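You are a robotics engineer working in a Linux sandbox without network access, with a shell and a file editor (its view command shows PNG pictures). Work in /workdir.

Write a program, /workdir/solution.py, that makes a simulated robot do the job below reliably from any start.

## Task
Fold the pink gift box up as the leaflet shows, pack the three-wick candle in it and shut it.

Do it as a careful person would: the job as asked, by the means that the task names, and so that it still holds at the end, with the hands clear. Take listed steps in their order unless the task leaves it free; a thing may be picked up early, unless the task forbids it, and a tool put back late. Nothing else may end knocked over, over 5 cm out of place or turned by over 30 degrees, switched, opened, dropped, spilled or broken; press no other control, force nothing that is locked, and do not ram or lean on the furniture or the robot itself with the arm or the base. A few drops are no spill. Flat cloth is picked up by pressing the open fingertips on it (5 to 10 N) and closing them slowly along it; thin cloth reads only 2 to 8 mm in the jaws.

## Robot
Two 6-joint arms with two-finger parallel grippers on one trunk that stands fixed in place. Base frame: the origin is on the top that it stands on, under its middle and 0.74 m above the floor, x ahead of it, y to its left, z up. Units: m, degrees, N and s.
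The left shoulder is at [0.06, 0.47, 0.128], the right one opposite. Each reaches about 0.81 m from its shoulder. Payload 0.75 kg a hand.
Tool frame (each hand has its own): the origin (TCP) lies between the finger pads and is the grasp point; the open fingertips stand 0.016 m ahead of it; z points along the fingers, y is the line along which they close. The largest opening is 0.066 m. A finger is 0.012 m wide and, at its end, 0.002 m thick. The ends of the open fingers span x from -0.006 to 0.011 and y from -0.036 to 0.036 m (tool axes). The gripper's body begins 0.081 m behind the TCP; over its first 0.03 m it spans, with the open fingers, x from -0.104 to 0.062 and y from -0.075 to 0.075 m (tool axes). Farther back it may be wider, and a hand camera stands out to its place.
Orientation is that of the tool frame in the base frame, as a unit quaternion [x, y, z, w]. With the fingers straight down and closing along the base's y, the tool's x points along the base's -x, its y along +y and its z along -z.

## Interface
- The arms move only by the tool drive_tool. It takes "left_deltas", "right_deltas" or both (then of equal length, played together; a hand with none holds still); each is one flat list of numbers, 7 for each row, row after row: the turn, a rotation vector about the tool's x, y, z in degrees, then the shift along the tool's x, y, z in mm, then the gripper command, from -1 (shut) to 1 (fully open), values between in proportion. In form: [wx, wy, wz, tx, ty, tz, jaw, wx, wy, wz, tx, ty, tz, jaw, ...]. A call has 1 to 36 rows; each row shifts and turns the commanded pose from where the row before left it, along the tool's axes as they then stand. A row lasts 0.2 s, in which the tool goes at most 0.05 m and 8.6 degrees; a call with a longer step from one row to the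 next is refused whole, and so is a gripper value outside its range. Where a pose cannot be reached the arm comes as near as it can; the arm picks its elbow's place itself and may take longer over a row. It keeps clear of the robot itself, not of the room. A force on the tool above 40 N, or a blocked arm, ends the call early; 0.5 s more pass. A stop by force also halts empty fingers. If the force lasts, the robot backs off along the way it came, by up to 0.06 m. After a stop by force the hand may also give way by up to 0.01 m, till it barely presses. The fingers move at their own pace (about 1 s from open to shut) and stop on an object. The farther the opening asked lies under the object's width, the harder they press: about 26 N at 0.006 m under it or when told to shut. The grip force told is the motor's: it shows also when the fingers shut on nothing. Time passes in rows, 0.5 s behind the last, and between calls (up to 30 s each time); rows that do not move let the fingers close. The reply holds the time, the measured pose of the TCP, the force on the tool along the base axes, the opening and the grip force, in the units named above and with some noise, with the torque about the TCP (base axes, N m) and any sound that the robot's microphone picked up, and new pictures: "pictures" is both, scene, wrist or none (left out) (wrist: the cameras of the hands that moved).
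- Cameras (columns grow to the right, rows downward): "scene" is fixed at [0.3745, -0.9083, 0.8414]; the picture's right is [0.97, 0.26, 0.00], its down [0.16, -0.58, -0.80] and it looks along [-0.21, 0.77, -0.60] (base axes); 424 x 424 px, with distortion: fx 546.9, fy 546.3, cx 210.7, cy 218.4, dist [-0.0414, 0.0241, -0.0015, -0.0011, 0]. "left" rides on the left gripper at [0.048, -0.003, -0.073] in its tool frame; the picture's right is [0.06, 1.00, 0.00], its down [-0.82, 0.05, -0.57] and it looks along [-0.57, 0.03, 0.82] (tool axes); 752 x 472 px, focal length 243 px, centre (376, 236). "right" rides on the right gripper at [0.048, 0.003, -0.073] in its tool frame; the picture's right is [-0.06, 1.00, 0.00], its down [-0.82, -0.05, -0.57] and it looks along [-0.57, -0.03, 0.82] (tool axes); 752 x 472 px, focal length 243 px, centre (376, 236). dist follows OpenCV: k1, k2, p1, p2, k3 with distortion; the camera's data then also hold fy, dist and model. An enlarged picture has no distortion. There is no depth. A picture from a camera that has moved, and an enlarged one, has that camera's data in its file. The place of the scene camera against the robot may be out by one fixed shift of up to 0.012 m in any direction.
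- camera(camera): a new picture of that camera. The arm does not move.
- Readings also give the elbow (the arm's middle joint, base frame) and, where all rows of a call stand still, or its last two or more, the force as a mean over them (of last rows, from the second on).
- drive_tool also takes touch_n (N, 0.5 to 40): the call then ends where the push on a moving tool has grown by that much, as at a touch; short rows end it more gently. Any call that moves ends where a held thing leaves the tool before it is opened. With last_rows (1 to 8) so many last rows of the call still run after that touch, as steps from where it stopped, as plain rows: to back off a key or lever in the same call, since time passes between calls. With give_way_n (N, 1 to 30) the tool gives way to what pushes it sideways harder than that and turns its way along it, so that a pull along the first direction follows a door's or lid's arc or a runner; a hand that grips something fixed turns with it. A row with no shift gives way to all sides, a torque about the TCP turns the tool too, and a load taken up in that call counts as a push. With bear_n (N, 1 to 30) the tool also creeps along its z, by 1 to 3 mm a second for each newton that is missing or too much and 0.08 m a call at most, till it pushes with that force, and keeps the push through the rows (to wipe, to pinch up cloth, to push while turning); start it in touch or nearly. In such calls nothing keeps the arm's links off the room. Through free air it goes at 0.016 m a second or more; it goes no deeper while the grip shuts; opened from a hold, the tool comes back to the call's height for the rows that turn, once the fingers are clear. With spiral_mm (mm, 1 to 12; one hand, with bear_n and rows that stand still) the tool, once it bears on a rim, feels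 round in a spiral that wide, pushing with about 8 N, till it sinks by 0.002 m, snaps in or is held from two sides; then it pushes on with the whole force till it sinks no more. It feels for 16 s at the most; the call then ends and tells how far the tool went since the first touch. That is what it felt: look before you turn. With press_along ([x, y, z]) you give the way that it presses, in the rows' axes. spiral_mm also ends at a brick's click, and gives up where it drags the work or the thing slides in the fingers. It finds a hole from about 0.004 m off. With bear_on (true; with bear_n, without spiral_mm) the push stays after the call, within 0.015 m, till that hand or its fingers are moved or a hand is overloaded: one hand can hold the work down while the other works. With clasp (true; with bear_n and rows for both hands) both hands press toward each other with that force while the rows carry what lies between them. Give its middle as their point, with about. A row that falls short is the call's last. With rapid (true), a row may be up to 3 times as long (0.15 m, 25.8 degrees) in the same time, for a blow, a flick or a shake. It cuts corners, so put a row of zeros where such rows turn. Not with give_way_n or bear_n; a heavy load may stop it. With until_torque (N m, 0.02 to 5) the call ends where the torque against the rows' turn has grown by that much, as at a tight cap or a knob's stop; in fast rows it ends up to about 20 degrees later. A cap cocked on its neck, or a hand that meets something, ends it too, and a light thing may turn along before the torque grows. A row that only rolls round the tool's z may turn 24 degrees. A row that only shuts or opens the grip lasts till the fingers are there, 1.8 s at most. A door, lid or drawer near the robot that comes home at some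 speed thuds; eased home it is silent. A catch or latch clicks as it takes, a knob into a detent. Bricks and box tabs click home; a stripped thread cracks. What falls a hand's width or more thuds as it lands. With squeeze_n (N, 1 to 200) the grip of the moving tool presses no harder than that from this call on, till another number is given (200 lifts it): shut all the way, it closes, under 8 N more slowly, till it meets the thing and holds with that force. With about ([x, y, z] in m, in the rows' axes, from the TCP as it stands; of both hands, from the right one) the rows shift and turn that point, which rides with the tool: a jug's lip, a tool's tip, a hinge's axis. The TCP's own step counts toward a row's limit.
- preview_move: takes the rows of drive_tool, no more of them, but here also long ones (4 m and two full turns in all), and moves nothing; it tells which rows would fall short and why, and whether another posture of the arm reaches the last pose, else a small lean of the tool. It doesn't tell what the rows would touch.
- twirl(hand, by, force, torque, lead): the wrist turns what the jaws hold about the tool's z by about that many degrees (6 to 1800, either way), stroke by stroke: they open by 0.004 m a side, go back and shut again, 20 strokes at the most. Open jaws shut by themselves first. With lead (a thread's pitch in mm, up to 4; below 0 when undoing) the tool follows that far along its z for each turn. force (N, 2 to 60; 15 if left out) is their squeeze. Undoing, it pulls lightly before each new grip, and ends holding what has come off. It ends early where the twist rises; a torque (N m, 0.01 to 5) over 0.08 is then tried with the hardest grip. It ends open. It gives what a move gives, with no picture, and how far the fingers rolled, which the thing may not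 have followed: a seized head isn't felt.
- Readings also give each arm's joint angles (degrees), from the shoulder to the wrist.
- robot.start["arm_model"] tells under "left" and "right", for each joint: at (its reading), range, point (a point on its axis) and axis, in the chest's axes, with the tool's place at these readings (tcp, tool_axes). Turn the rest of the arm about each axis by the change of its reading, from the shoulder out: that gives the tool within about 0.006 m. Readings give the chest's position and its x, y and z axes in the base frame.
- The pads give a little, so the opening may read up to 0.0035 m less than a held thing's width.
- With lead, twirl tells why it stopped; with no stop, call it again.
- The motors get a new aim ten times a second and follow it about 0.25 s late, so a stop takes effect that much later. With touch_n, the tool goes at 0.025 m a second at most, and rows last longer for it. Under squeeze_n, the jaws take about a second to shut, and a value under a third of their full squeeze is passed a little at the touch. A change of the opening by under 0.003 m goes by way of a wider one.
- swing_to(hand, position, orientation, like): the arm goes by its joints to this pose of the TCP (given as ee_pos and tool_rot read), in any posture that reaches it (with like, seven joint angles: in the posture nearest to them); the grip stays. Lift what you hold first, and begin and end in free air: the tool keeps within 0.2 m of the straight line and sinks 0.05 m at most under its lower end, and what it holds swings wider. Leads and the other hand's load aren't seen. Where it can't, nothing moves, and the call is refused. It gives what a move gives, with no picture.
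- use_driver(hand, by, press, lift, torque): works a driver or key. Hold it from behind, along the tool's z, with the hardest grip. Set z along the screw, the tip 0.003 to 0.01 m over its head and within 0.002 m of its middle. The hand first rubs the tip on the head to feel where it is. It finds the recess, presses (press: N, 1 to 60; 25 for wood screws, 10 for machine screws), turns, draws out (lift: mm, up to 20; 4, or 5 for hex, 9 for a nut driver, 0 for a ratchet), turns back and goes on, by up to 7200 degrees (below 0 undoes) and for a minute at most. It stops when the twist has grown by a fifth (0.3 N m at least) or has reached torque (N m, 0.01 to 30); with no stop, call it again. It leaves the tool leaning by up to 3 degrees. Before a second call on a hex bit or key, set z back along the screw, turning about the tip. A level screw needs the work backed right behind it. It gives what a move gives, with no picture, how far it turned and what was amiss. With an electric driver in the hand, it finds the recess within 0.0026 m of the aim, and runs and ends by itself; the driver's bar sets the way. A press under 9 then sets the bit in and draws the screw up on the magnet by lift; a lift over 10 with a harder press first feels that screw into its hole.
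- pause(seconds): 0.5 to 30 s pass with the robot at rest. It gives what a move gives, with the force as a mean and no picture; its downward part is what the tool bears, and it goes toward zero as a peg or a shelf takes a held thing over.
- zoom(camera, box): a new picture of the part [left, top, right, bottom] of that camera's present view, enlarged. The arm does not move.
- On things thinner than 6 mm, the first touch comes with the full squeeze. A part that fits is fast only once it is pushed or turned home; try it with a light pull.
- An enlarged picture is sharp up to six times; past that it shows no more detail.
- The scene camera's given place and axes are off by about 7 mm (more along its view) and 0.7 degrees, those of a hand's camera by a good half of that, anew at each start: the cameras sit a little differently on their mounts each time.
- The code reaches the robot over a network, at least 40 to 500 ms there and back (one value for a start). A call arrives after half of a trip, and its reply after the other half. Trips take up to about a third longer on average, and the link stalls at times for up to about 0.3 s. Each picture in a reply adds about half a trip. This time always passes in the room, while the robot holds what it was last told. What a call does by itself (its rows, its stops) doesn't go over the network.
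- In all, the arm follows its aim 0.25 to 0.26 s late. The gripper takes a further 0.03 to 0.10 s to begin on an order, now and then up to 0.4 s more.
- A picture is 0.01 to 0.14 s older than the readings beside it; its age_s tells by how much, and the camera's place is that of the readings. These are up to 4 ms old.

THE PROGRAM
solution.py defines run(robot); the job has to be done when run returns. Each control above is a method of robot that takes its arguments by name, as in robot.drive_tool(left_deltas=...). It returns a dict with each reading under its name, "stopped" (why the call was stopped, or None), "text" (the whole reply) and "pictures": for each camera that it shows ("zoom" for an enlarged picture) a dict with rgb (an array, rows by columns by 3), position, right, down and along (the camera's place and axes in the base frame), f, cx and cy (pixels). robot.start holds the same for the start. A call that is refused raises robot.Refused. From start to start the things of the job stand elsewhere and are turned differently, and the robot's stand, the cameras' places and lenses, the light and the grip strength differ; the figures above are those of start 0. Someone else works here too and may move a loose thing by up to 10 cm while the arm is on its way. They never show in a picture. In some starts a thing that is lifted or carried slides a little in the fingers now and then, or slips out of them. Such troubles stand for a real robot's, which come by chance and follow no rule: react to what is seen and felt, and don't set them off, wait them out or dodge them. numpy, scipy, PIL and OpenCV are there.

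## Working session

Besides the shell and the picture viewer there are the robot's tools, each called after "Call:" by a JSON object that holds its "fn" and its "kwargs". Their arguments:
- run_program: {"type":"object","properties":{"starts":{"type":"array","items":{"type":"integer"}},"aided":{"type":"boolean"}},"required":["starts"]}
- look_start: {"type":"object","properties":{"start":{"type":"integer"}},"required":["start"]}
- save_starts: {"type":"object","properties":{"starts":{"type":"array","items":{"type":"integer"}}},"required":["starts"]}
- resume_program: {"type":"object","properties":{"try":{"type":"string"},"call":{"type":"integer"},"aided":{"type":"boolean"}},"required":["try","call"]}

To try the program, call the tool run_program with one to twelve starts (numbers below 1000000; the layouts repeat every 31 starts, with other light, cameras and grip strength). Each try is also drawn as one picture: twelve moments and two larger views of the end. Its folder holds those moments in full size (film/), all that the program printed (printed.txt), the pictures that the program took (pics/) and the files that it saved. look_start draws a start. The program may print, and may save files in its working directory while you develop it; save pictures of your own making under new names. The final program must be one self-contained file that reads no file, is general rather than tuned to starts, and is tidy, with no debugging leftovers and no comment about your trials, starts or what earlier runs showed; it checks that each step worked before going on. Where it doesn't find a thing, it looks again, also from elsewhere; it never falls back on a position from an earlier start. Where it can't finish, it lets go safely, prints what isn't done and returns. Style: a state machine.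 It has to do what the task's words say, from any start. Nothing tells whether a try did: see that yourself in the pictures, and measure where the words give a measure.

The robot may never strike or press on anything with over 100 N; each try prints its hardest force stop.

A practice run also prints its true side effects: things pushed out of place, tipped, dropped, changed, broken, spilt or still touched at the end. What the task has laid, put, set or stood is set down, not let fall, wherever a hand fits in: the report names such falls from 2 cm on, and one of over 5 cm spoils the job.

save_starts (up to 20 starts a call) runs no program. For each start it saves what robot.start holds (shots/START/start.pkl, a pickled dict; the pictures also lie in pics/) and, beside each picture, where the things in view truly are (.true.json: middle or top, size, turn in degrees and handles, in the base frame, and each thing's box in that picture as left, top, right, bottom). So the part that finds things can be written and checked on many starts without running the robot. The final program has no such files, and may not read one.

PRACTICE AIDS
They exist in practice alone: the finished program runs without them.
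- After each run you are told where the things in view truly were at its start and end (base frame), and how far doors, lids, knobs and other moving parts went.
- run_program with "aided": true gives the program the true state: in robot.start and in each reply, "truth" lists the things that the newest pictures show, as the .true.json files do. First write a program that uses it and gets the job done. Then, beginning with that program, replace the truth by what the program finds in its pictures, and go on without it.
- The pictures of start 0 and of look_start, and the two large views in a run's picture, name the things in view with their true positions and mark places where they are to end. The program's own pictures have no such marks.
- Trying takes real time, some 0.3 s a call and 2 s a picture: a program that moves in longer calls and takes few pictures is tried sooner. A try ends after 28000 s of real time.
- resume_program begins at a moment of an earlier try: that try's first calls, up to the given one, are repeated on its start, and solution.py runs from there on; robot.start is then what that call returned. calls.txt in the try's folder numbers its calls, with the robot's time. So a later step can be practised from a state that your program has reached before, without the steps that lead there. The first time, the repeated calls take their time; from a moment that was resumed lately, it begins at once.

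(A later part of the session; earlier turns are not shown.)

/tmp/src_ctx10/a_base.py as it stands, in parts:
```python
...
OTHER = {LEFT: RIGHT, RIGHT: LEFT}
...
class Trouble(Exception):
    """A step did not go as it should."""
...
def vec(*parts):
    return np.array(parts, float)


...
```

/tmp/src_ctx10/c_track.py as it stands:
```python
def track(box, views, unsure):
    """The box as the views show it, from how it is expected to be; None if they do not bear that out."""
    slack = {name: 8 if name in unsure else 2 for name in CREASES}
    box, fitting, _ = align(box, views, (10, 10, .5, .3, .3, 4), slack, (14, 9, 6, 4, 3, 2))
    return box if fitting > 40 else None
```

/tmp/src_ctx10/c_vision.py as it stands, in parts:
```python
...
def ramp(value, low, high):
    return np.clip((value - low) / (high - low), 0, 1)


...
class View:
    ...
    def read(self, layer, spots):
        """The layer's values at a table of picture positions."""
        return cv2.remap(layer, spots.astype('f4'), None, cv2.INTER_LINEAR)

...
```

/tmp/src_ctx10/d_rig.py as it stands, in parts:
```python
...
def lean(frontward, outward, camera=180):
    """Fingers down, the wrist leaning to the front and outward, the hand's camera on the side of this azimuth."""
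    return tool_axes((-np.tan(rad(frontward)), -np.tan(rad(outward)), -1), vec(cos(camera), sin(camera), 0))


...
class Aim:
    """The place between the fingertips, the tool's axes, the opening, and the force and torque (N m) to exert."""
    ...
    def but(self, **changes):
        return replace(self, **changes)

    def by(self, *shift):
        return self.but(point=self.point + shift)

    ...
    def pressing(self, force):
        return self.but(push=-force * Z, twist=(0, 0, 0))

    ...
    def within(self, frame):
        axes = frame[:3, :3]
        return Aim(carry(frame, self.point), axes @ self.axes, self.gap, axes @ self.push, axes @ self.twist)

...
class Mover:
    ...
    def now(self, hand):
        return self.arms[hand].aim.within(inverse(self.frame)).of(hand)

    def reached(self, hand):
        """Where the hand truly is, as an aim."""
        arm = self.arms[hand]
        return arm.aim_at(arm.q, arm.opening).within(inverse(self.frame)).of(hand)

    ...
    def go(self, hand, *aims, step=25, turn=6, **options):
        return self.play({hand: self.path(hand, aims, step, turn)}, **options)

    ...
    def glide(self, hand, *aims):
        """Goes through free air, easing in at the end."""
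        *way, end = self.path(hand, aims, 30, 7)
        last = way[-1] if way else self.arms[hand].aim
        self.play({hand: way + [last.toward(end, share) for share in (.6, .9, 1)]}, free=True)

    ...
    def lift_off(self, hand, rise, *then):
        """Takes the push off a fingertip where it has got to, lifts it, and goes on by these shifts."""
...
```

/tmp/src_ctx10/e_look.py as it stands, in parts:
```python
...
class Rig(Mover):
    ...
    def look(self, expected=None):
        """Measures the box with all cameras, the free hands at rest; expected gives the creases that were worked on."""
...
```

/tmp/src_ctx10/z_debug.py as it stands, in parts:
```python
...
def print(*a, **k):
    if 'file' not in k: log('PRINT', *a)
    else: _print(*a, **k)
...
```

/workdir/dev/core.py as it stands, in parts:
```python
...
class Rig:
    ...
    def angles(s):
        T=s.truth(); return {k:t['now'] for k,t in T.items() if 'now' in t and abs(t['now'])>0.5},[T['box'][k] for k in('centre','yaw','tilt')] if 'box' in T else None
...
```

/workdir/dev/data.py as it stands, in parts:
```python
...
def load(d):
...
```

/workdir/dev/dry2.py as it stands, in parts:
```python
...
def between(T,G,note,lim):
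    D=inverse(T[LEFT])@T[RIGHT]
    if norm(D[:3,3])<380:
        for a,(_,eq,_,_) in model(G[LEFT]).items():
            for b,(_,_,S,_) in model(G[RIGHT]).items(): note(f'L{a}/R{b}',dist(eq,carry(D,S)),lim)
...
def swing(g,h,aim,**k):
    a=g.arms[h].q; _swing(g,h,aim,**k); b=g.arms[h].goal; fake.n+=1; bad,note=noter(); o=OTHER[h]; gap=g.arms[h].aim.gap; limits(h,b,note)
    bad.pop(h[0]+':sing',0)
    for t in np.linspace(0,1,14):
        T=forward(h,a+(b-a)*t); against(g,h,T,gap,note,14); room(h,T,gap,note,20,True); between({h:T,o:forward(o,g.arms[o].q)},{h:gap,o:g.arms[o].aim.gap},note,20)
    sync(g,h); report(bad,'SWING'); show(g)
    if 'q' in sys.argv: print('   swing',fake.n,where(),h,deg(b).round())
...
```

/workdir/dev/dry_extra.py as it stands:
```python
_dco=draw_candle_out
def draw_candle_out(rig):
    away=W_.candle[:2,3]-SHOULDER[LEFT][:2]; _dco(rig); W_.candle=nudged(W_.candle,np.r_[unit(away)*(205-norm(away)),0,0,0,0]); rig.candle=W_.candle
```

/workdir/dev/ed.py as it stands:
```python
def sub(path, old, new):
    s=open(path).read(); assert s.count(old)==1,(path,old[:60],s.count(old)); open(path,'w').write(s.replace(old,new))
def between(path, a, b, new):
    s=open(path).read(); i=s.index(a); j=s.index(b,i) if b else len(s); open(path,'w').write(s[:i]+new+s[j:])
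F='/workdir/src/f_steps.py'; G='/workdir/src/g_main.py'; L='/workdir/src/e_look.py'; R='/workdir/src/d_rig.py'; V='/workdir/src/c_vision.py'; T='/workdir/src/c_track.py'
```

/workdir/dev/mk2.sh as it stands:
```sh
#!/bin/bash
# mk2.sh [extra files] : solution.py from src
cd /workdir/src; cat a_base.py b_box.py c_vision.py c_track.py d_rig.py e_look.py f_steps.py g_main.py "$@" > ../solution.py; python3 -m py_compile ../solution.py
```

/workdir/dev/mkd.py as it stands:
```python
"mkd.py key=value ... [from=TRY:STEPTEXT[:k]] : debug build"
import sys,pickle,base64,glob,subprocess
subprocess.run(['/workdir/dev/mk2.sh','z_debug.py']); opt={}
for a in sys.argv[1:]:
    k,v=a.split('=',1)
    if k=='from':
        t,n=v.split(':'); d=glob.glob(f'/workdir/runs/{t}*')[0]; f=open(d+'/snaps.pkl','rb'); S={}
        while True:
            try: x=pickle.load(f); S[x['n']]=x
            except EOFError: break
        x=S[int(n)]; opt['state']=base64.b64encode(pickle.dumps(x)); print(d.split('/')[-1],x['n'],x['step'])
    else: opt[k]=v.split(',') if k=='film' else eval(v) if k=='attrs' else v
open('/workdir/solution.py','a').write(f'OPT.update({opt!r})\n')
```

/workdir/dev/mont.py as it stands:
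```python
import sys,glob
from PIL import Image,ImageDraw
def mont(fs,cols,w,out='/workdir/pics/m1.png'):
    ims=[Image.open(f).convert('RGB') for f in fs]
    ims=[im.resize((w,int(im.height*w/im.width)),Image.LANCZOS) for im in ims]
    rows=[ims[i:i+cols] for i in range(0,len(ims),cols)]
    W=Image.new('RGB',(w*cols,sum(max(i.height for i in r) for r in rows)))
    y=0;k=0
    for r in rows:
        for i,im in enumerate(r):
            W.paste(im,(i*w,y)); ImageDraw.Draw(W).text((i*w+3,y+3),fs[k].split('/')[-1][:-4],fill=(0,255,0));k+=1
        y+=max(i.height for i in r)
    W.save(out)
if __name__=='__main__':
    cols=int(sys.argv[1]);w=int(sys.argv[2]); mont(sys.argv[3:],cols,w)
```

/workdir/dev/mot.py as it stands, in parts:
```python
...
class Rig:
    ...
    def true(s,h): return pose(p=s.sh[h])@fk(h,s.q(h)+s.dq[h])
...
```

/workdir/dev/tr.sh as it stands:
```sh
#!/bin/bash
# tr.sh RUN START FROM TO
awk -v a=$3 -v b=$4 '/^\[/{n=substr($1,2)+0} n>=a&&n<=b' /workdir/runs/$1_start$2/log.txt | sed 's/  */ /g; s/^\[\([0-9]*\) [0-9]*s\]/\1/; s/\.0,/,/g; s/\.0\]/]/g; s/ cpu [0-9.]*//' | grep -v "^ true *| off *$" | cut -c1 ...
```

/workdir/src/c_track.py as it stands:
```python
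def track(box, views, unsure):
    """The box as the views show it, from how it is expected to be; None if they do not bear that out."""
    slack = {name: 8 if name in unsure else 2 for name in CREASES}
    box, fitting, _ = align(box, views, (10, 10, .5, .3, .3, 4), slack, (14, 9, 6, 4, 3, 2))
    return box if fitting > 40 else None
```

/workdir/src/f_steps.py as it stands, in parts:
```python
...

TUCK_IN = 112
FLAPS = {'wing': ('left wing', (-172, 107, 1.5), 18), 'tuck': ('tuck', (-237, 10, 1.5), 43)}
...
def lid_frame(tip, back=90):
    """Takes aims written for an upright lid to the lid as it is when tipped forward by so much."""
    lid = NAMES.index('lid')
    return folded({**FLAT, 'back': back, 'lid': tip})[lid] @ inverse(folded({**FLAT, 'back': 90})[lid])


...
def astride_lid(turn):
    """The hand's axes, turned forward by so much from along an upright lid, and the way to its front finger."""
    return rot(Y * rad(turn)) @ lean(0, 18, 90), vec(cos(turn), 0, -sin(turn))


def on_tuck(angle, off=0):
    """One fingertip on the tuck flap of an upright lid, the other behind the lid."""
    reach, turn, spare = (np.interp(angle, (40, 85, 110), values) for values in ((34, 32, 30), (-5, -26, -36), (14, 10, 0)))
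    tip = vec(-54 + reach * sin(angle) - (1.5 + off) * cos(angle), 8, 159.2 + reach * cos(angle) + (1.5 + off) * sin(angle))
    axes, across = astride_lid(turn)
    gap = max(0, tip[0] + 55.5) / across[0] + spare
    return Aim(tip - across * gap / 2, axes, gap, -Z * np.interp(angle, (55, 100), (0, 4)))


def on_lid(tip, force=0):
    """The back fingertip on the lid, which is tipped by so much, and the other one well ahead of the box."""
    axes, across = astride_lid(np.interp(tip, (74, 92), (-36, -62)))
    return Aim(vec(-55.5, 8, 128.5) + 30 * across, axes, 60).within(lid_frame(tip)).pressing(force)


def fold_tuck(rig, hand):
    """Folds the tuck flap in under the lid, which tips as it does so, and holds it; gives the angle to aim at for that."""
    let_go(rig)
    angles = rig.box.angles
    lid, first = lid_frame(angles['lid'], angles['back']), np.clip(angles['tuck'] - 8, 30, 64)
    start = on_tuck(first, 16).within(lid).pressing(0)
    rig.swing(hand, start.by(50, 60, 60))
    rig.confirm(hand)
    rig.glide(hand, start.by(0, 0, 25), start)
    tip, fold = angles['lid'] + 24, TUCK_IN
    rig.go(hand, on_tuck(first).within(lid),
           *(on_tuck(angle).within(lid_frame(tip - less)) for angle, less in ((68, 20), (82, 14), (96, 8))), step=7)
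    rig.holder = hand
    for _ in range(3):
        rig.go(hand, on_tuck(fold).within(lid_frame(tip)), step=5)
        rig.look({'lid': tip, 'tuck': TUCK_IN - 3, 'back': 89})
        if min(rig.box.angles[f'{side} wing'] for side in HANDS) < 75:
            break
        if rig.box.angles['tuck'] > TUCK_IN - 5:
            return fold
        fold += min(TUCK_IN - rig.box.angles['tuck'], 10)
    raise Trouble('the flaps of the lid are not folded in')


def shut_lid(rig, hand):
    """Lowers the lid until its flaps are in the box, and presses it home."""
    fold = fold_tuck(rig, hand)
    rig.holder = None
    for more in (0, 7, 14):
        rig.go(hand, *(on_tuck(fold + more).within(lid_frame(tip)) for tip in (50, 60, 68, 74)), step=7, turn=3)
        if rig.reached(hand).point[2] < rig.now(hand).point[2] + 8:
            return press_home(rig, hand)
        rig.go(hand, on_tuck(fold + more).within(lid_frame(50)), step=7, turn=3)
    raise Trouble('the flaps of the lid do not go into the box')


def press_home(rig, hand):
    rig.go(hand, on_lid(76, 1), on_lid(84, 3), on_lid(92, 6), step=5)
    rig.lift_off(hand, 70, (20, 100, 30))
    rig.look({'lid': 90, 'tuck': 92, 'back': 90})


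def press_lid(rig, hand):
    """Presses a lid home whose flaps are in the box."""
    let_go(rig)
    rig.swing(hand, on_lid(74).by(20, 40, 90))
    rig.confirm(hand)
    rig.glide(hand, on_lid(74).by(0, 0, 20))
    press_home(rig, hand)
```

```bash
cd /workdir && dev/tr.sh 074 29 375 500 150 | grep -v "hold:\|let_go" | sed 's/track [0-9] prior [^g]*//' 
```

```text
375 == bend_flap right tuck
377 . bend_flap:1513 | r g32 e[-1,-1,1] F[-2,-10,-2]
378 . bend_flap:1514 | r g2 e[-1,-3,1] F[-4,-10,0]
379 . bend_flap:1517 tuc=64 | r g2 e[3,-2,-2] F[8,13,0]
380 . bend_flap:1517 tuc=60 | r g2 e[0,-2,0] F[9,13,0]
381 . bend_flap:1519 tuc=51 | r g28 e[0,0,-4] F[6,6,-2]
383 . bend_flap:1520 | l g8 e[-2,1,-6] F[-1,-3,10] | r g66 e[0,1,-4] F[3,3,-5]
384 got [214.9, -12.3, 0.6] true [222, -10, 0] 
 true Rfear=89 fro=86 Rout=89 Rtop=88 Lfear=89 Rinn=91 Rbear=89 Lout=90 bac=86 Linn=93 Ltop=88 Lbear=89 Rwin=85 Lwin=87 tuc=51 | off 
384 == shut_lid right
388 . fold_tuck:1580 | r g66 e[-1,1,-2] F[-3,-6,-8]
388 got [213.8, -8, 0.8] true [222, -10, 0] 
389 . fold_tuck:1581 | r g26 e[0,0,-1] F[1,2,5]
390 . fold_tuck:1583 lid=17 tuc=103 | r g44 e[-7,1,-3] F[0,3,10]
391 . fold_tuck:1587 tuc=122 | r g40 e[-13,-1,-3] F[0,0,8]
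392 STOP hand_pictures stopped in row 1 (right hand): the held thing left the tool; the commanded pose is now the measured one
392 . fold_tuck:1588 lid=15 tuc=124 | l g66 e[0,0,-7] F[-2,0,2] | r g41 e[-13,-1,-5] F[1,2,4]
393 got [217.3, -13.7, 0.2] true [227, -10, 0] 
 true bac=89 lid=12 tuc=131 | off 
394 . shut_lid:1602 bac=92 Rwin=87 lid=42 box[238, -4, 1] | r g38 e[-19,-12,17] F[-7,-9,6]
395 . shut_lid:1605 Rwin=85 lid=16 tuc=128 box[243, -8, 2] | r g37 e[-22,-5,-1] F[8,14,-1]
396 STOP go stopped in row 3 (right hand): the held thing left the tool; the commanded pose is now the measured one
396 . shut_lid:1602 lid=12 box[249, -8, 2] | r g35 e[-28,-6,35] F[5,5,5]
397 STOP play stopped in row 3 (right hand): the held thing left the tool; the commanded pose is now the measured one
397 . shut_lid:1602 lid=17 tuc=131 | r g35 e[-26,-6,28] F[10,12,2]
398 . shut_lid:1602 lid=29 tuc=124 | r g35 e[-20,-9,20] F[-10,-12,1]
399 . shut_lid:1605 lid=2 tuc=118 box[244, -9, 1] | r g36 e[-23,-6,4] F[9,15,-2]
400 . shut_lid:1602 lid=28 box[247, -9, 3] | r g35 e[-22,-7,17] F[-10,-12,-1]
401 . shut_lid:1605 lid=2 box[243, -11, 2] | r g35 e[-24,-4,3] F[9,15,-3]
401 PRINT shut_lid right - the flaps of the lid do not go into the box
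401 == recover
403 . back_away:1691 lid=10 tuc=76 | r g54 e[-3,-1,10] F[9,14,0]
404 . back_away:1692 tuc=68 | r g55 e[-2,2,10] F[9,9,2]
406 . recover:1701 | l g66 e[0,1,-4] F[3,-4,-4] | r g66 e[1,1,-4] F[4,5,-3]
407 got [234.4, -9.2, 2] true [244, -11, 1] 
 true bac=91 tuc=68 | off 
407 == shut_lid right
409 . fold_tuck:1580 | r g66 e[0,2,-3] F[-4,-6,-7]
409 got [235.8, -9.2, 2.1] true [244, -11, 1] 
410 . fold_tuck:1581 | r g35 e[0,1,-1] F[1,2,5]
411 . fold_tuck:1583 lid=20 tuc=114 | r g43 e[-8,-2,-3] F[2,2,6]
412 . fold_tuck:1587 lid=23 tuc=132 | r g37 e[-13,-3,-4] F[2,1,6]
413 . fold_tuck:1588 | l g66 e[0,1,-2] F[3,-3,-1] | r g37 e[-13,-3,-4] F[1,0,6]
414 got [236.1, -13.6, 1.9] true [244, -11, 1] 
 true lid=23 tuc=132 | off 
415 . shut_lid:1602 Rwin=88 lid=63 tuc=135 | r g37 e[-16,-7,4] F[-9,-12,5]
416 STOP go stopped in row 9 (right hand): the force on the tool passed its limit at 43 N (the readings are from after the stop); th
416 . press_home:1610 fro=83 lid=58 tuc=102 box[263, -13, 1] | r g61 e[-11,-5,26] F[-1,-4,4]
417 STOP go stopped in row 2 (right hand): the held thing left the tool; the commanded pose is now the measured one
417 . press_home:1611 Rwin=86 lid=40 tuc=80 box[275, -12, 1] | r g61 e[2,-2,1] F[6,6,4]
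418 . press_home:1611 lid=26 tuc=72 | r g60 e[0,0,1] F[12,10,1]
420 . press_home:1612 | l g66 e[0,1,-1] F[-2,0,0] | r g66 e[1,1,-4] F[4,2,-5]
421 got None true [276, -12, 1] 
 true fro=84 lid=26 tuc=72 | off None
422 . press_home:1612 | l g66 e[0,1,-1] F[-1,0,0] | r g66 e[1,0,-3] F[3,3,-4]
423 got [268.7, -11.9, 1.5] true [276, -12, 1] 
423 == shut_lid right
423 PRINT The candle is packed and the box is shut.
423 finished Rfear=90 fro=84 Rout=89 Rtop=88 Lfear=89 Rinn=91 Rbear=90 Lout=89 bac=91 Linn=92 Ltop=87 Lbear=89 Rwin=85 lid=26 Lwin=87 tuc=72
```

```bash
cd /workdir && ls runs/063*; tail -32 runs/063*/log.txt | cut -c1-190; python3 -c "
import json
for t in json.load(open('shots/0/pics/000_scene.true.json'))['things']:
    if t['name'] in('pink gift box','three-wick candle','pink gift box lid','pink gift box tuck flap'): print(t)"
```

```text
calls.txt
film
film.png
log.txt
pics
printed.txt
snaps.pkl
solution.py
#191 seat 5 [1.4, 3.4, 13.7] r [ 8 82 56] e [-0.1 -0.4 -1.3] g0 fearR90 front90 outerR90 topR81 innerR98 bearR89 back86 |0,0,2 y0 t0
#192 seat 10 [1.9, 10.4, 20.5] r [ 8 82 55] e [-0.4 -0.2 -2.2] g0 fearR90 front90 outerR90 topR90 innerR90 bearR89 back86 |0,0,2 y0 t0
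#193 seat 14 [1.2, 9.3, 23.7] r [ 8 85 54] e [-0.1  2.1 -2.5] g0 fearR90 front90 outerR90 topR93 innerR88 bearR89 back86 |0,0,5 y0 t2
ger_force: 24.8
right_joint angles: [59.7, 22.3, 0.0, 91.0, 12.0, 76.0, 143.3]
right_elbow: [0.1442, -0.3232, 0.3825]
right joints allow a turn about the tool's z of: [30.0, -310.0]
chest position: [-0.0001, 0.0001, 0.128]
chest axes: [[1.0, 0.0, 0.0002], [0.0, 1.0, -0.0001], [-0.0002, 0.0001, 1.0]]
#196 seated r [ 38 144 133] e [ 1.1  1.7 -3.7] g0 fearR90 front90 outerR89 topR92 innerR87 bearR89 back86 |0,0,2 y0 t0
candle 0.0
#201 over l [-3  1 30] e [-3.2  0.6 -3.2] g0 back86 |0,0,3 y0 t2
#203 set l [-2  2 18] e [-2.3  1.7 -4.9] g59 back86 lid-2 |0,0,3 y0 t1
[-163.1  227.8   17. ] 28.0
#209 grab l [56 39 26] e [ 1.6  1.  -2.8] g2 front90 back86 |-1,1,2 y0 t0
#212 95 r [-49  75 102] e [-1.  -1.3  1.3] g39 back86 wingR99 lid4 |-3,2,2 y-1 t1
#213 155 r [-57  49  98] e [-1.5  1.  -1.9] g20 back87 wingR99 |-4,2,2 y-1 t0
#214 flat r [-62  45  98] e [-0.4  1.3 -1.7] g6 back87 wingR99 lid2 |-5,4,2 y-2 t0
#219 95 l [-54  76  99] e [-9.  -0.5 -1.7] g37 wingL-110 back87 wingR172 lid-2 |28,-21,3 y-26 t1
#220 155 l [-53  52  96] e [-0.4  4.5 -4.4] g19 wingL-140 back87 wingR172 lid-1 |35,-15,5 y-18 t3
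  #221 F l [-5. 30.  4.]
#221 flat l [-58  48  95] e [ 0.6  3.8 -5. ] g0 wingL-140 back87 wingR172 lid12 |42,-6,22 y-7 t20
#223 off l [ 18 159 143] e [ 0.7 -0.2  2.2] g43 wingL-83 back87 wingR172 |-3,18,4 y4 t1
#227 (50, -18, 33) l [-26   4 180] e [-4.5 -3.6  8.3] g32 front90 wingL-81 back90 wingR172 lid15 tuck22 |-2,13,2 y2 t0
#228 (110, -34, 30) l [-23   6 139] e [ 2.2 -2.   3.8] g37 front90 wingL-81 back90 wingR172 lid13 tuck100 |-4,14,2 y2 t0
#230 off r [ 29 159 135] e [ 0.   0.4 -0.7] g43 wingL-81 back90 wingR104 lid12 tuck106 |-5,14,2 y2 t0
#230 alone l [-25   6 137] e [ 0.2 -1.9  1.5] g37 front90 wingL-81 back90 wingR104 lid12 tuck106 |-5,14,2 y2 t0
#231 55 l [25  8 93] e [ 1.5 -0.4  1.3] g38 front90 wingL-81 back92 wingR104 lid52 tuck107 |-4,11,2 y2 t0
#232 74 l [32  7 64] e [ 1.1 -1.  -0.4] g38 front90 wingL-80 back92 wingR104 lid71 tuck104 |-7,10,2 y2 t0
#233 open l [38  8 98] e [ 0.  -0.1 -7.3] g54 front90 wingL-80 back92 wingR104 lid72 tuck102 |-7,9,2 y2 t0
#235 pressed l [34  0 49] e [-1.6  2.3 -4.3] g0 front89 wingL-80 back92 wingR104 lid91 tuck102 |-7,11,2 y2 t0
#238 done l [ 45 187 157] e [-1.4 -0.4  3.2] g0 front89 wingL-80 back92 wingR104 lid91 tuck102 |0,-0,2 y0 t0
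{'name': 'pink gift box', 'centre': [0.174, -0.029, 0.002], 'size': [0.176, 0.108, 0.003], 'yaw': 104.0, 'tilt': 0, 'foot_top_z': [0.0, 0.003], 'box': [200, 250, 252, 304]}
{'name': 'three-wick candle', 'centre': [0.165, 0.278, 0.017], 'size': [0.125, 0.052, 0.034], 'yaw': 38.0, 'tilt': 0, 'foot_top_z': [0.0, 0.034], 'box': [245, 187, 273, 206]}
{'name': 'pink gift box lid', 'centre': [0.019, -0.067, 0.002], 'moves': 'turns', 'axis': [-0.24, 0.97, 0.0], 'pivot': [0.07, -0.055, 0.002], 'now': -0.0, 'shut_open': [90.0, 0.0], 'box': [145, 253, 179, 301]}
```

```bash
cd /workdir && cat > /tmp/e.py <<'E'
exec(open('/workdir/dev/ed.py').read())
sub(F,"-Z * np.interp(angle, (55, 100), (0, 4)))","vec(1.1, 0, -2.2) * ramp(angle, 60, 108))")
sub(F,"TUCK_IN = 112","TUCK_IN = 108")
sub(F,"> TUCK_IN - 5:","> TUCK_IN - 4:")
E
python3 /tmp/e.py; python3 dev/mkd.py truth=1 from=074_start29:384 steps=2
```

```text
074_start29 384 shut_lid right
```

Call:
{"fn": "resume_program", "kwargs": {"try": "074_start29", "call": 384, "aided": true}}

```text
start 29: the program ran to its end; ended at 868 s after 20 calls; force stops 0; side effects: none; picture: runs/075_start29/film.png
truly, at the start (base frame, m): pink gift box middle [0.222, -0.014, 0.002], turned 89.0 degrees; three-wick candle middle [0.108, 0.269, 0.017], turned 28.0 degrees; pink gift box inside top [0.218, -0.014, 0.003], turned 89.0 degrees; pink gift box left front ear middle [0.3, -0.123, 0.002], turned to -0.0 degrees (shut 90.0, open 0.0); pink gift box front wall middle [0.302, -0.014, 0.002], turned to 0.0 degrees (shut 90.0, open 0.0); pink gift box left outer wall middle [0.22, -0.129, 0.002], turned to -0.0 degrees (shut 90.0, open 0.0); pink gift box left wall top middle [0.22, -0.158, 0.002],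 turned to 0.0 degrees (shut 90.0, open 0.0); pink gift box right front ear middle [0.302, 0.094, 0.002], turned to -0.0 degrees (shut 90.0, open 0.0); pink gift box left inner wall middle [0.22, -0.188, 0.002], turned to 0.0 degrees (shut 90.0, open 0.0); pink gift box left back ear middle [0.141, -0.121, 0.002], turned to 0.0 degrees (shut 90.0, open 0.0); pink gift box right outer wall middle [0.223, 0.101, 0.002], turned to -0.0 degrees (shut 90.0, open 0.0); pink gift box back wall middle [0.141, -0.013, 0.002], turned to -0.0 degrees (shut 90.0, open 0.0); pink gift box right inner wall middle [0.223, 0.161, 0.002], turned to 0.0 degrees (shut 90.0, open 0.0); pink gift box right wall top middle [0.223, 0.131, 0.002], turned to 0.0 degrees (shut 90.0, open 0.0); pink gift box right back ear middle [0.143, 0.096, 0.002], turned to 0.0 degrees (shut 90.0, open 0.0); pink gift box left lid wing middle [0.06, -0.108, 0.002], turned to 0.0 degrees (shut 90.0, open 0.0)
truly, at the end (base frame, m): pink gift box middle [0.241, -0.006, 0.001], turned 92.0 degrees; pink gift box left wall top middle [0.245, -0.091, 0.055], turned to 88.3 degrees (shut 90.0, open 0.0); pink gift box right wall top middle [0.238, 0.079, 0.055], turned to 87.2 degrees (shut 90.0, open 0.0); pink gift box left outer wall middle [0.245, -0.095, 0.028], turned to 89.4 degrees (shut 90.0, open 0.0); pink gift box left front ear middle [0.278, -0.09, 0.029], turned to 89.5 degrees (shut 90.0, open 0.0); pink gift box left lid wing middle [0.243, -0.083, 0.033], turned to 88.8 degrees (shut 90.0, open 0.0); pink gift box left inner wall middle [0.245, -0.087, 0.029], turned to 90.9 degrees (shut 90.0, open 0.0); pink gift box right outer wall middle [0.238, 0.082, 0.028], turned to 89.4 degrees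 (shut 90.0, open 0.0); pink gift box right front ear middle [0.272, 0.08, 0.029], turned to 89.5 degrees (shut 90.0, open 0.0); pink gift box right inner wall middle [0.238, 0.075, 0.029], turned to 92.0 degrees (shut 90.0, open 0.0); pink gift box right lid wing middle [0.237, 0.071, 0.033], turned to 88.8 degrees (shut 90.0, open 0.0); pink gift box lid middle [0.24, -0.006, 0.052], turned to 92.3 degrees (shut 90.0, open 0.0); pink gift box tuck flap middle [0.292, -0.004, 0.027], turned to 86.9 degrees (shut 90.0, open 0.0); pink gift box front wall middle [0.298, -0.004, 0.027], turned to 83.5 degrees (shut 90.0, open 0.0); pink gift box back wall middle [0.188, -0.008, 0.028], turned to 90.3 degrees (shut 90.0, open 0.0)
truly, parts that move: pink gift box left front ear turns from 90 (shut) to 0 (open) degrees: -0 at the start, -0 to 89.5 on the way, 89.5 at the end; pink gift box front wall turns from 90 (shut) to 0 (open) degrees: 0 at the start, 0 to 85.9 on the way, 83.5 at the end; pink gift box left outer wall turns from 90 (shut) to 0 (open) degrees: -0 at the start, -0 to 89.4 on the way, 89.4 at the end; pink gift box left wall top turns from 90 (shut) to 0 (open) degrees: 0 at the start, 0 to 88.4 on the way, 88.3 at the end; pink gift box right front ear turns from 90 (shut) to 0 (open) degrees: -0 at the start, -0 to 89.5 on the way, 89.5 at the end; pink gift box left inner wall turns from 90 (shut) to 0 (open) degrees: 0 at the start, 0 to 90.9 on the way, 90.9 at the end; pink gift box left back ear turns from 90 (shut) to 0 (open) degrees: 0 at the start, 0 to 89.5 on the way, 89.5 at the end; pink gift box right outer wall turns from 90 (shut) to 0 (open) degrees: -0 at the start, -0 to 89.9 on the way, 89.4 at the end
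```

```bash
cd /workdir && dev/tr.sh 075 29 384 500 150 | grep -v "hold:\|let_go" | sed 's/track [0-9] prior [^g]*//' 
```

```text
384 == shut_lid right
388 . fold_tuck:1580 | r g66 e[0,1,-2] F[-2,-6,-8]
388 got [214, -8.4, 0.6] true [222, -10, 0] 
 true Rfear=89 fro=86 Rout=89 Rtop=88 Lfear=89 Rinn=91 Rbear=89 Lout=89 bac=86 Linn=92 Ltop=87 Lbear=89 Rwin=85 Lwin=87 tuc=51 | off 
389 . fold_tuck:1581 | r g26 e[1,0,-1] F[1,2,6]
390 . fold_tuck:1583 bac=89 lid=17 tuc=91 | r g44 e[2,1,0] F[-1,4,8]
391 STOP go stopped in row 4 (right hand): the held thing left the tool; the commanded pose is now the measured one
391 . fold_tuck:1587 lid=23 tuc=99 | r g41 e[2,1,2] F[3,6,1]
392 STOP hand_pictures stopped in row 1 (right hand): the held thing left the tool; the commanded pose is now the measured one
392 . fold_tuck:1588 | l g65 e[-1,1,-9] F[3,-2,3] | r g42 e[0,0,1] F[1,2,2]
393 got [214, -11.8, 0.3] true [222, -10, 0] 
 true bac=90 lid=23 tuc=100 | off 
394 . fold_tuck:1587 tuc=110 | r g36 e[1,1,2] F[3,4,5]
396 . fold_tuck:1588 | l g65 e[-1,1,-4] F[5,-4,-2] | r g36 e[1,1,2] F[3,4,5]
397 got [214.3, -12.2, 0.3] true [222, -10, 0] 
 true tuc=111 | off 
398 . shut_lid:1602 Rwin=88 lid=70 tuc=107 box[214, -8, 0] | r g37 e[-3,-4,7] F[-8,-12,2]
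399 . press_home:1610 fro=83 lid=92 tuc=87 box[220, -8, 0] | r g59 e[1,-5,21] F[7,9,30]
400 . press_home:1611 box[222, -5, 1] | r g60 e[-1,-5,13] F[-6,-8,-2]
401 . press_home:1611 box[241, -6, 2] | r g60 e[3,-1,3] F[11,10,0]
403 . press_home:1612 | l g65 e[-1,1,-2] F[2,-3,-1] | r g66 e[1,1,-4] F[4,4,-5]
404 got [232.2, -7.6, 2.6] true [241, -6, 2] 
 true fro=84 Rwin=89 lid=92 Lwin=89 tuc=87 | off 
404 == end
404 PRINT The candle is packed and the box is shut.
404 finished Rfear=90 fro=84 Rout=89 Rtop=88 Lfear=90 Rinn=91 Rbear=90 Lout=89 bac=90 Linn=92 Ltop=87 Lbear=89 Rwin=89 lid=92 Lwin=89 tuc=87
```

View /workdir/runs/075_start29/film.png

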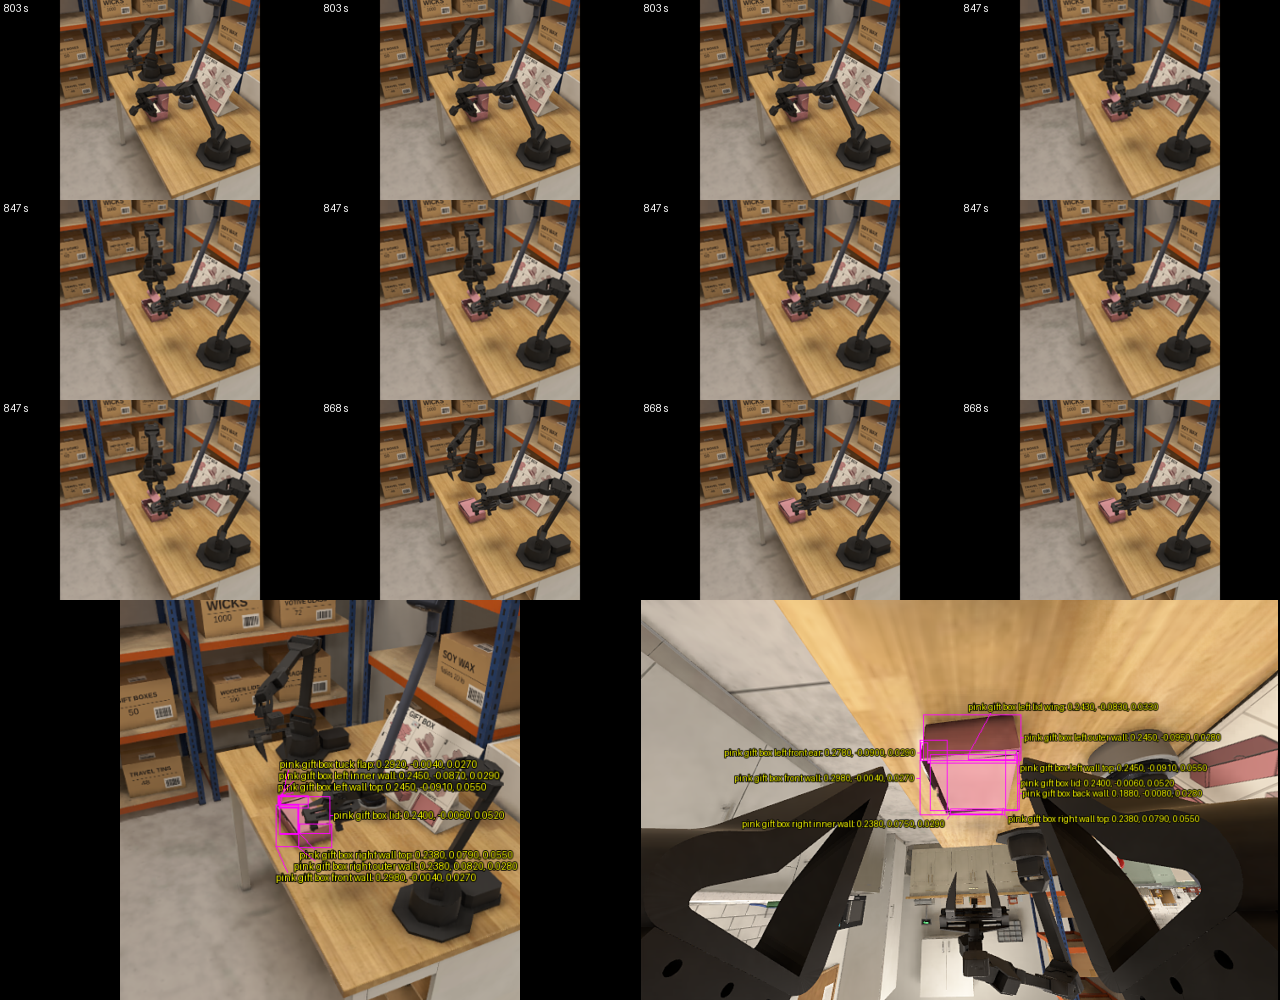

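```bash
cd /workdir && python3 dev/mkd.py truth=1 from=074_start29:384 steps=2 split=press_home,shut_lid rows=3
```

```text
074_start29 384 shut_lid right
```

Call:
{"fn": "resume_program", "kwargs": {"try": "074_start29", "call": 384, "aided": true}}

```text
start 29: the program ran to its end; ended at 904 s after 47 calls; force stops 0; side effects: gift mailer front is still touched; picture: runs/076_start29/film.png
truly, at the start (base frame, m): pink gift box middle [0.222, -0.014, 0.002], turned 89.0 degrees; three-wick candle middle [0.108, 0.269, 0.017], turned 28.0 degrees; pink gift box inside top [0.218, -0.014, 0.003], turned 89.0 degrees; pink gift box left front ear middle [0.3, -0.123, 0.002], turned to -0.0 degrees (shut 90.0, open 0.0); pink gift box front wall middle [0.302, -0.014, 0.002], turned to 0.0 degrees (shut 90.0, open 0.0); pink gift box left outer wall middle [0.22, -0.129, 0.002], turned to -0.0 degrees (shut 90.0, open 0.0); pink gift box left wall top middle [0.22, -0.158, 0.002], turned to 0.0 degrees (shut 90.0, open 0.0); pink gift box right front ear middle [0.302, 0.094, 0.002], turned to -0.0 degrees (shut 90.0, open 0.0); pink gift box left inner wall middle [0.22, -0.188, 0.002], turned to 0.0 degrees (shut 90.0, open 0.0); pink gift box left back ear middle [0.141, -0.121, 0.002], turned to 0.0 degrees (shut 90.0, open 0.0); pink gift box right outer wall middle [0.223, 0.101, 0.002], turned to -0.0 degrees (shut 90.0, open 0.0); pink gift box back wall middle [0.141, -0.013, 0.002], turned to -0.0 degrees (shut 90.0, open 0.0); pink gift box right inner wall middle [0.223, 0.161, 0.002], turned to 0.0 degrees (shut 90.0, open 0.0); pink gift box right wall top middle [0.223, 0.131, 0.002], turned to 0.0 degrees (shut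 90.0, open 0.0); pink gift box right back ear middle [0.143, 0.096, 0.002], turned to 0.0 degrees (shut 90.0, open 0.0); pink gift box left lid wing middle [0.06, -0.108, 0.002], turned to 0.0 degrees (shut 90.0, open 0.0)
truly, at the end (base frame, m): pink gift box middle [0.179, -0.01, 0.001], turned 98.0 degrees; three-wick candle middle [0.181, -0.014, 0.02], turned 98.0 degrees; pink gift box right front ear middle [0.199, 0.079, 0.029], turned to 89.4 degrees (shut 90.0, open 0.0); pink gift box right lid wing middle [0.169, 0.067, 0.072], turned to 87.6 degrees (shut 90.0, open 0.0); pink gift box right wall top middle [0.167, 0.075, 0.055], turned to 87.3 degrees (shut 90.0, open 0.0); pink gift box front wall middle [0.235, -0.002, 0.028], turned to 84.5 degrees (shut 90.0, open 0.0); pink gift box right inner wall middle [0.167, 0.071, 0.029], turned to 91.9 degrees (shut 90.0, open 0.0); pink gift box right outer wall middle [0.166, 0.078, 0.028], turned to 89.5 degrees (shut 90.0, open 0.0); pink gift box tuck flap middle [0.23, -0.002, 0.127], turned to 14.9 degrees (shut 90.0, open 0.0); pink gift box lid middle [0.168, -0.011, 0.086], turned to 50.9 degrees (shut 90.0, open 0.0); pink gift box back wall middle [0.126, -0.017, 0.028], turned to 91.4 degrees (shut 90.0, open 0.0); pink gift box left lid wing middle [0.191, -0.087, 0.072], turned to 87.6 degrees (shut 90.0, open 0.0); pink gift box left front ear middle [0.224, -0.089, 0.029], turned to 89.4 degrees (shut 90.0, open 0.0); pink gift box left wall top middle [0.191, -0.094, 0.055], turned to 88.4 degrees (shut 90.0, open 0.0); pink gift box left inner wall middle [0.19, -0.09, 0.029], turned to 90.9 degrees (shut 90.0, open 0.0); pink gift box left outer wall middle [0.191, -0.097, 0.028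], turned to 89.5 degrees (shut 90.0, open 0.0)
truly, parts that move: pink gift box left front ear turns from 90 (shut) to 0 (open) degrees: -0 at the start, -0 to 89.4 on the way, 89.4 at the end; pink gift box front wall turns from 90 (shut) to 0 (open) degrees: 0 at the start, 0 to 85.9 on the way, 84.5 at the end; pink gift box left outer wall turns from 90 (shut) to 0 (open) degrees: -0 at the start, -0 to 89.5 on the way, 89.5 at the end; pink gift box left wall top turns from 90 (shut) to 0 (open) degrees: 0 at the start, 0 to 88.4 on the way, 88.4 at the end; pink gift box right front ear turns from 90 (shut) to 0 (open) degrees: -0 at the start, -0 to 89.4 on the way, 89.4 at the end; pink gift box left inner wall turns from 90 (shut) to 0 (open) degrees: 0 at the start, 0 to 90.9 on the way, 90.9 at the end; pink gift box left back ear turns from 90 (shut) to 0 (open) degrees: 0 at the start, 0 to 89.5 on the way, 89.5 at the end; pink gift box right outer wall turns from 90 (shut) to 0 (open) degrees: -0 at the start, -0 to 89.5 on the way, 89.5 at the end
```

```bash
cd /workdir && dev/tr.sh 076 29 384 500 130 | grep -v "hold:\|let_go" | sed 's/track [0-9] prior [^g]*//' | uniq | sed 's/at l\[[^]]*\]//' | tail -52; ls runs/076_start29/pics/*right.png | tail -18 | xargs -n1 basename | tr '\n' ' '
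```

```text
404  r[8, 7, 119]
405 . shut_lid:1602 Rwin=86 lid=42 | r g36 e[-12,-1,43] F[-5,-12,1]
405  r[17, 7, 108]
406 . shut_lid:1602 lid=50 box[220, -8, 0] | r g36 e[-8,-3,33] F[-6,-12,2]
406  r[20, 5, 98]
407 . shut_lid:1602 lid=58 box[216, -8, 0] | r g36 e[-6,-3,22] F[-8,-11,1]
407  r[22, 5, 87]
408 . shut_lid:1602 lid=68 box[214, -8, 0] | r g36 e[-3,-3,9] F[-7,-12,2]
408  r[25, 5, 73]
409 . shut_lid:1605 lid=65 tuc=105 box[206, -8, 0] | r g36 e[0,-3,-19] F[11,13,2]
409  r[17, 5, 78]
410 . shut_lid:1605 lid=59 tuc=100 | r g36 e[-2,-1,-8] F[12,15,1]
410  r[15, 7, 90]
411 . shut_lid:1605 lid=53 tuc=91 | r g36 e[-4,-1,3] F[11,14,2]
411  r[13, 7, 100]
412 STOP call stopped in row 3 (right hand): the held thing left the tool; the commanded pose is now the measured one
412 . shut_lid:1602 lid=56 tuc=75 box[198, -8, 0] | r g33 e[-12,-2,37] F[4,6,3]
412  r[14, 6, 102]
413 . shut_lid:1602 lid=63 tuc=79 | r g33 e[-7,-1,25] F[-7,-10,0]
413  r[18, 7, 89]
414 . shut_lid:1602 lid=71 tuc=80 | r g33 e[-4,-1,12] F[-8,-11,1]
414  r[21, 7, 76]
415 . shut_lid:1602 lid=73 | r g33 e[-4,-2,7] F[-9,-12,1]
415  r[21, 6, 72]
416 . press_home:1610 tuc=68 | r g47 e[-17,-3,29] F[-12,-12,2]
416  r[29, 5, 67]
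417 . press_home:1610 tuc=65 box[199, -9, 1] | r g61 e[-4,0,25] F[-11,-11,2]
417  r[42, 8, 64]
418 . press_home:1610 lid=85 tuc=39 | r g61 e[2,2,9] F[10,12,6]
418  r[48, 10, 47]
419 . press_home:1610 lid=88 tuc=-0 | r g62 e[3,2,4] F[5,8,18]
419  r[49, 10, 42]
420 . press_home:1611 lid=86 tuc=2 box[202, -9, 2] | r g60 e[4,-2,-5] F[-11,-12,1]
420  r[53, 7, 46]
421 . press_home:1611 lid=82 | r g60 e[4,-2,2] F[-2,-1,-6]
421  r[53, 8, 53]
422 . press_home:1611 lid=53 | r g60 e[-16,-101,-28] F[-1,1,-7]
422  r[53, 9, 110]
423 . press_home:1611 | r g60 e[-7,-42,-8] F[12,10,-1]
423  r[63, 68, 130]
424 . press_home:1611 | r g60 e[0,-3,5] F[12,11,-1]
424  r[69, 107, 143]
426 . press_home:1612 | l g66 e[-1,0,-4] F[0,1,1] | r g66 e[1,1,-4] F[6,2,-3]
427 got [202.1, -9.8, 0.7] true [203, -9, 3] 
 true Rwin=88 lid=53 tuc=3 | off 
427 == bend_flap right tuck
429 got [193.8, -4.5, 0.9] true [198, -14, 0] 
 true lid=55 tuc=12 | off 
431 PRINT bend_flap right tuck - the wall is not between the fingers
431 == recover
431 PRINT The candle is packed and the box is shut.
431 finished Rfear=89 fro=84 Rout=90 Rtop=88 Lfear=89 Rinn=91 Rbear=90 Lout=90 bac=91 Linn=92 Ltop=87 Lbear=89 Rwin=88 lid=51 Lwin
469_right.png 470_right.png 471_right.png 472_right.png 474_right.png 475_right.png 476_right.png 477_right.png 478_right.png 479_right.png 480_right.png 481_right.png 482_right.png 483_right.png 484_right.png 485_right.png 486_right.png 488_right.png 
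```

```bash
cd /workdir && P=runs/076_start29/pics; ls $P/*right.png | xargs -n1 basename | tr '\n' ' '; dev/tr.sh 076 29 388 404 130 | grep -v "hold:\|let_go" | sed 's/track [0-9] prior [^g]*//' | uniq | sed 's/at l\[[^]]*\]//'; python3 dev/mont.py 3 500 $P/467_right.png $P/470_right.png $P/472_right.png $P/476_right.png $P/480_right.png $P/482_right.png
```

```text
449_right.png 451_right.png 452_right.png 453_right.png 454_right.png 455_right.png 456_right.png 457_right.png 458_right.png 459_right.png 461_right.png 462_right.png 464_right.png 465_right.png 466_right.png 467_right.png 468_right.png 469_right.png 470_right.png 471_right.png 472_right.png 474_right.png 475_right.png 476_right.png 477_right.png 478_right.png 479_right.png 480_right.png 481_right.png 482_right.png 483_right.png 484_right.png 485_right.png 486_right.png 488_right.png 388 . fold_tuck:1580 | r g66 e[0,1,-2] F[0,-5,-5]
388  r[-21, 69, 252]
388 got [214.4, -8.4, 0.6] true [222, -10, 0] 
 true Rfear=89 fro=86 Rout=89 Rtop=88 Lfear=89 Rinn=91 Rbear=89 Lout=89 bac=86 Linn=92 Ltop=87 Lbear=89 Rwin=85 Lwin=87 tuc=51 | o
389 . fold_tuck:1581 | r g26 e[1,0,-1] F[1,1,5]
390 . fold_tuck:1583 | r g38 e[-47,1,41] F[0,3,6]
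390  r[-64, 9, 181]
391 . fold_tuck:1583 lid=5 tuc=60 | r g42 e[-31,1,32] F[-1,0,6]
391  r[-49, 9, 172]
392 . fold_tuck:1583 lid=11 tuc=71 | r g46 e[-16,1,21] F[0,1,6]
392  r[-33, 9, 160]
393 . fold_tuck:1583 bac=88 lid=14 tuc=85 | r g46 e[-4,1,8] F[0,2,8]
393  r[-21, 9, 148]
394 . fold_tuck:1583 lid=16 tuc=94 | r g44 e[2,1,-1] F[-1,1,7]
394  r[-15, 9, 139]
395 . fold_tuck:1587 lid=21 tuc=102 | r g40 e[-1,2,4] F[-3,-9,2]
395  r[-9, 10, 131]
396 STOP call stopped in row 1 (right hand): the held thing left the tool; the commanded pose is now the measured one
396 . fold_tuck:1587 lid=23 | r g42 e[2,1,1] F[3,7,4]
396  r[-6, 9, 129]
397 . fold_tuck:1587 lid=20 tuc=100 | r g39 e[-1,1,5] F[-3,-6,1]
397  r[-9, 9, 133]
398 . fold_tuck:1588 | l g66 e[-1,0,-7] F[3,-2,-2] | r g39 e[0,1,6] F[-3,-7,0]
399 got [214.3, -11.8, 0.3] true [222, -9, 0] 
 true bac=90 lid=20 tuc=98 | off 
400 . fold_tuck:1587 tuc=108 | r g36 e[0,1,6] F[2,4,8]
400  r[-10, 9, 130]
401 . fold_tuck:1588 | l g66 e[-1,0,-6] F[3,-4,-2] | r g36 e[0,1,6] F[2,7,7]
402 got [214.5, -12, 0.3] true [222, -9, 0] 
 true tuc=110 | off 
403 . shut_lid:1602 lid=26 tuc=108 | r g36 e[-30,0,62] F[-5,-14,-1]
403  r[-2, 8, 126]
404 . shut_lid:1602 lid=33 | r g36 e[-20,-1,54] F[-5,-11,1]
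404  r[8, 7, 119]
```

View /workdir/pics/m1.png

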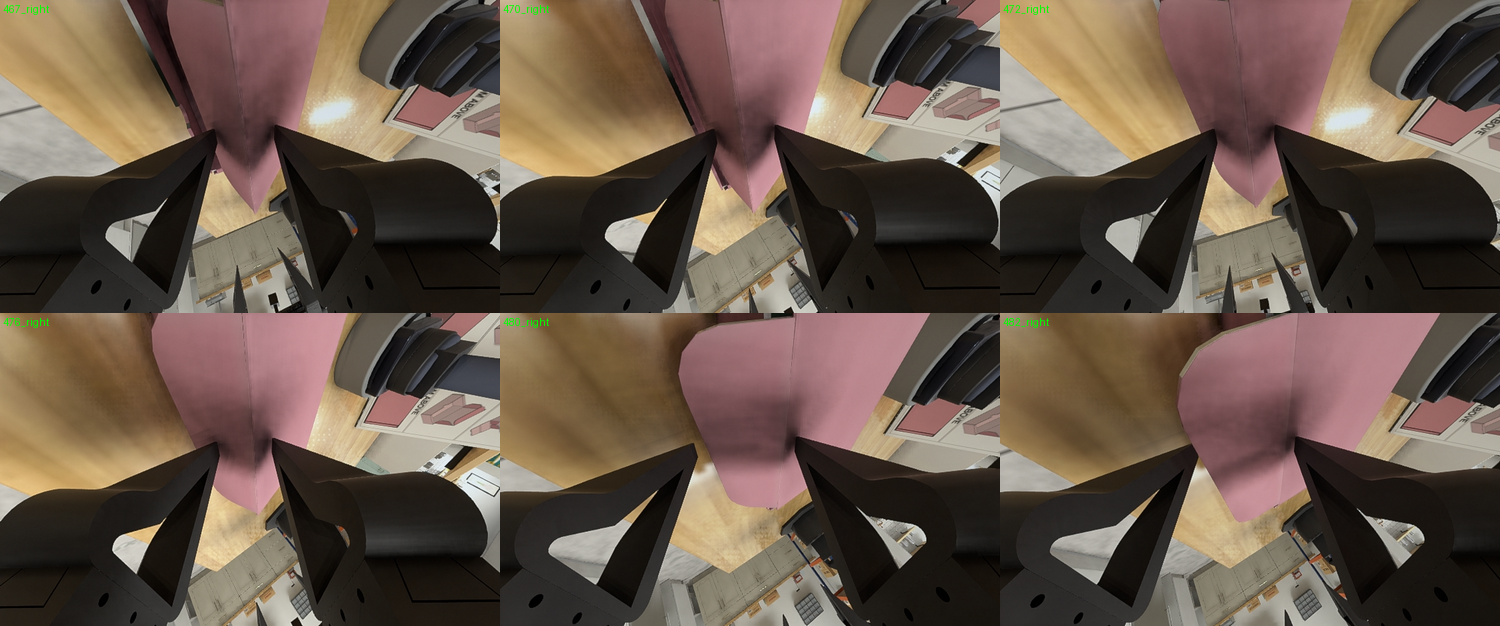

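```bash
cd /workdir && cat > /tmp/e.py <<'E'
exec(open('/workdir/dev/ed.py').read())
sub(F,"astride_lid(np.interp(tip, (74, 92), (-36, -62)))","astride_lid(6 - tip)")
between(F,'def shut_lid(','def press_lid(','''def shut_lid(rig, hand):
    """Lowers the lid until its flaps are in the box, which a fingertip on a side steadies, and presses it home."""
    def lowered(fold, tip):
        return on_tuck(fold).but(push=(1.6, 0, -3.4)).within(lid_frame(tip))

    fold, other, ridge = fold_tuck(rig, hand), OTHER[hand], Aim((20, 86, 56), lean(0, 35), 0)
    rig.holder = None
    rig.swing(other, ridge.by(10, 60, 70))
    rig.glide(other, ridge.by(0, 0, 10))
    rig.go(other, ridge.pressing(6), step=4)
    for more in (0, 8, 16):
        rig.go(hand, *(lowered(fold + more, tip) for tip in (45, 58, 68, 78)), step=7, turn=3)
        if rig.reached(hand).point[2] < rig.now(hand).point[2] + 15:
            break
        rig.go(hand, lowered(fold + more, 56), step=7, turn=3)
    else:
        raise Trouble('the flaps of the lid do not go into the box')
    rig.go(hand, on_lid(76, 2), step=5, turn=5)
    press_home(rig, hand)
    rig.lift_off(other, 40, (0, 60, 40))
    rig.look(SHUT)


def press_home(rig, hand):
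    rig.go(hand, on_lid(84, 3), on_lid(91, 6), step=5)
    rig.lift_off(hand, 70, (20, 120, 30))


''')
sub(F,"""    rig.glide(hand, on_lid(74).by(0, 0, 20))
    press_home(rig, hand)
""","""    rig.glide(hand, on_lid(74).by(0, 0, 20))
    press_home(rig, hand)
    rig.look(SHUT)
""")
sub(F,"TUCK_IN = 108\n","TUCK_IN = 108\nSHUT = {'lid': 91, 'tuck': 88, 'back': 90, 'front': 85}\n")
sub(F,"tip, fold = angles['lid'] + 24, TUCK_IN","tip, fold = angles['lid'] + 24, TUCK_IN + 4")
E
python3 /tmp/e.py; dev/mk2.sh; python3 dev/dry2.py 29 s 2>&1 | awk '/shut_lid/{f=1} f' | cut -c1-170 | tail -22; python3 dev/mkd.py truth=1 from=074_start29:384 steps=2
```

```text
-- shut_lid right t 802
#268 move shut_lid:1603>fold_tuck:1576>let_go:1097 l:f-/candle=7
#273 move shut_lid:1603>fold_tuck:1588 r:cam/tuck=8
#278 move shut_lid:1615 r:rail/tuck=4 r:rail/lid=4
#279 move shut_lid:1616>press_home:1622 r:rail/tuck=-6 r:rail/lid=-3
#280 move shut_lid:1616>press_home:1623 r:rail/tuck=-2 r:rail/lid=-2
The candle is packed and the box is shut.
calls 285 time 856
074_start29 384 shut_lid right
```

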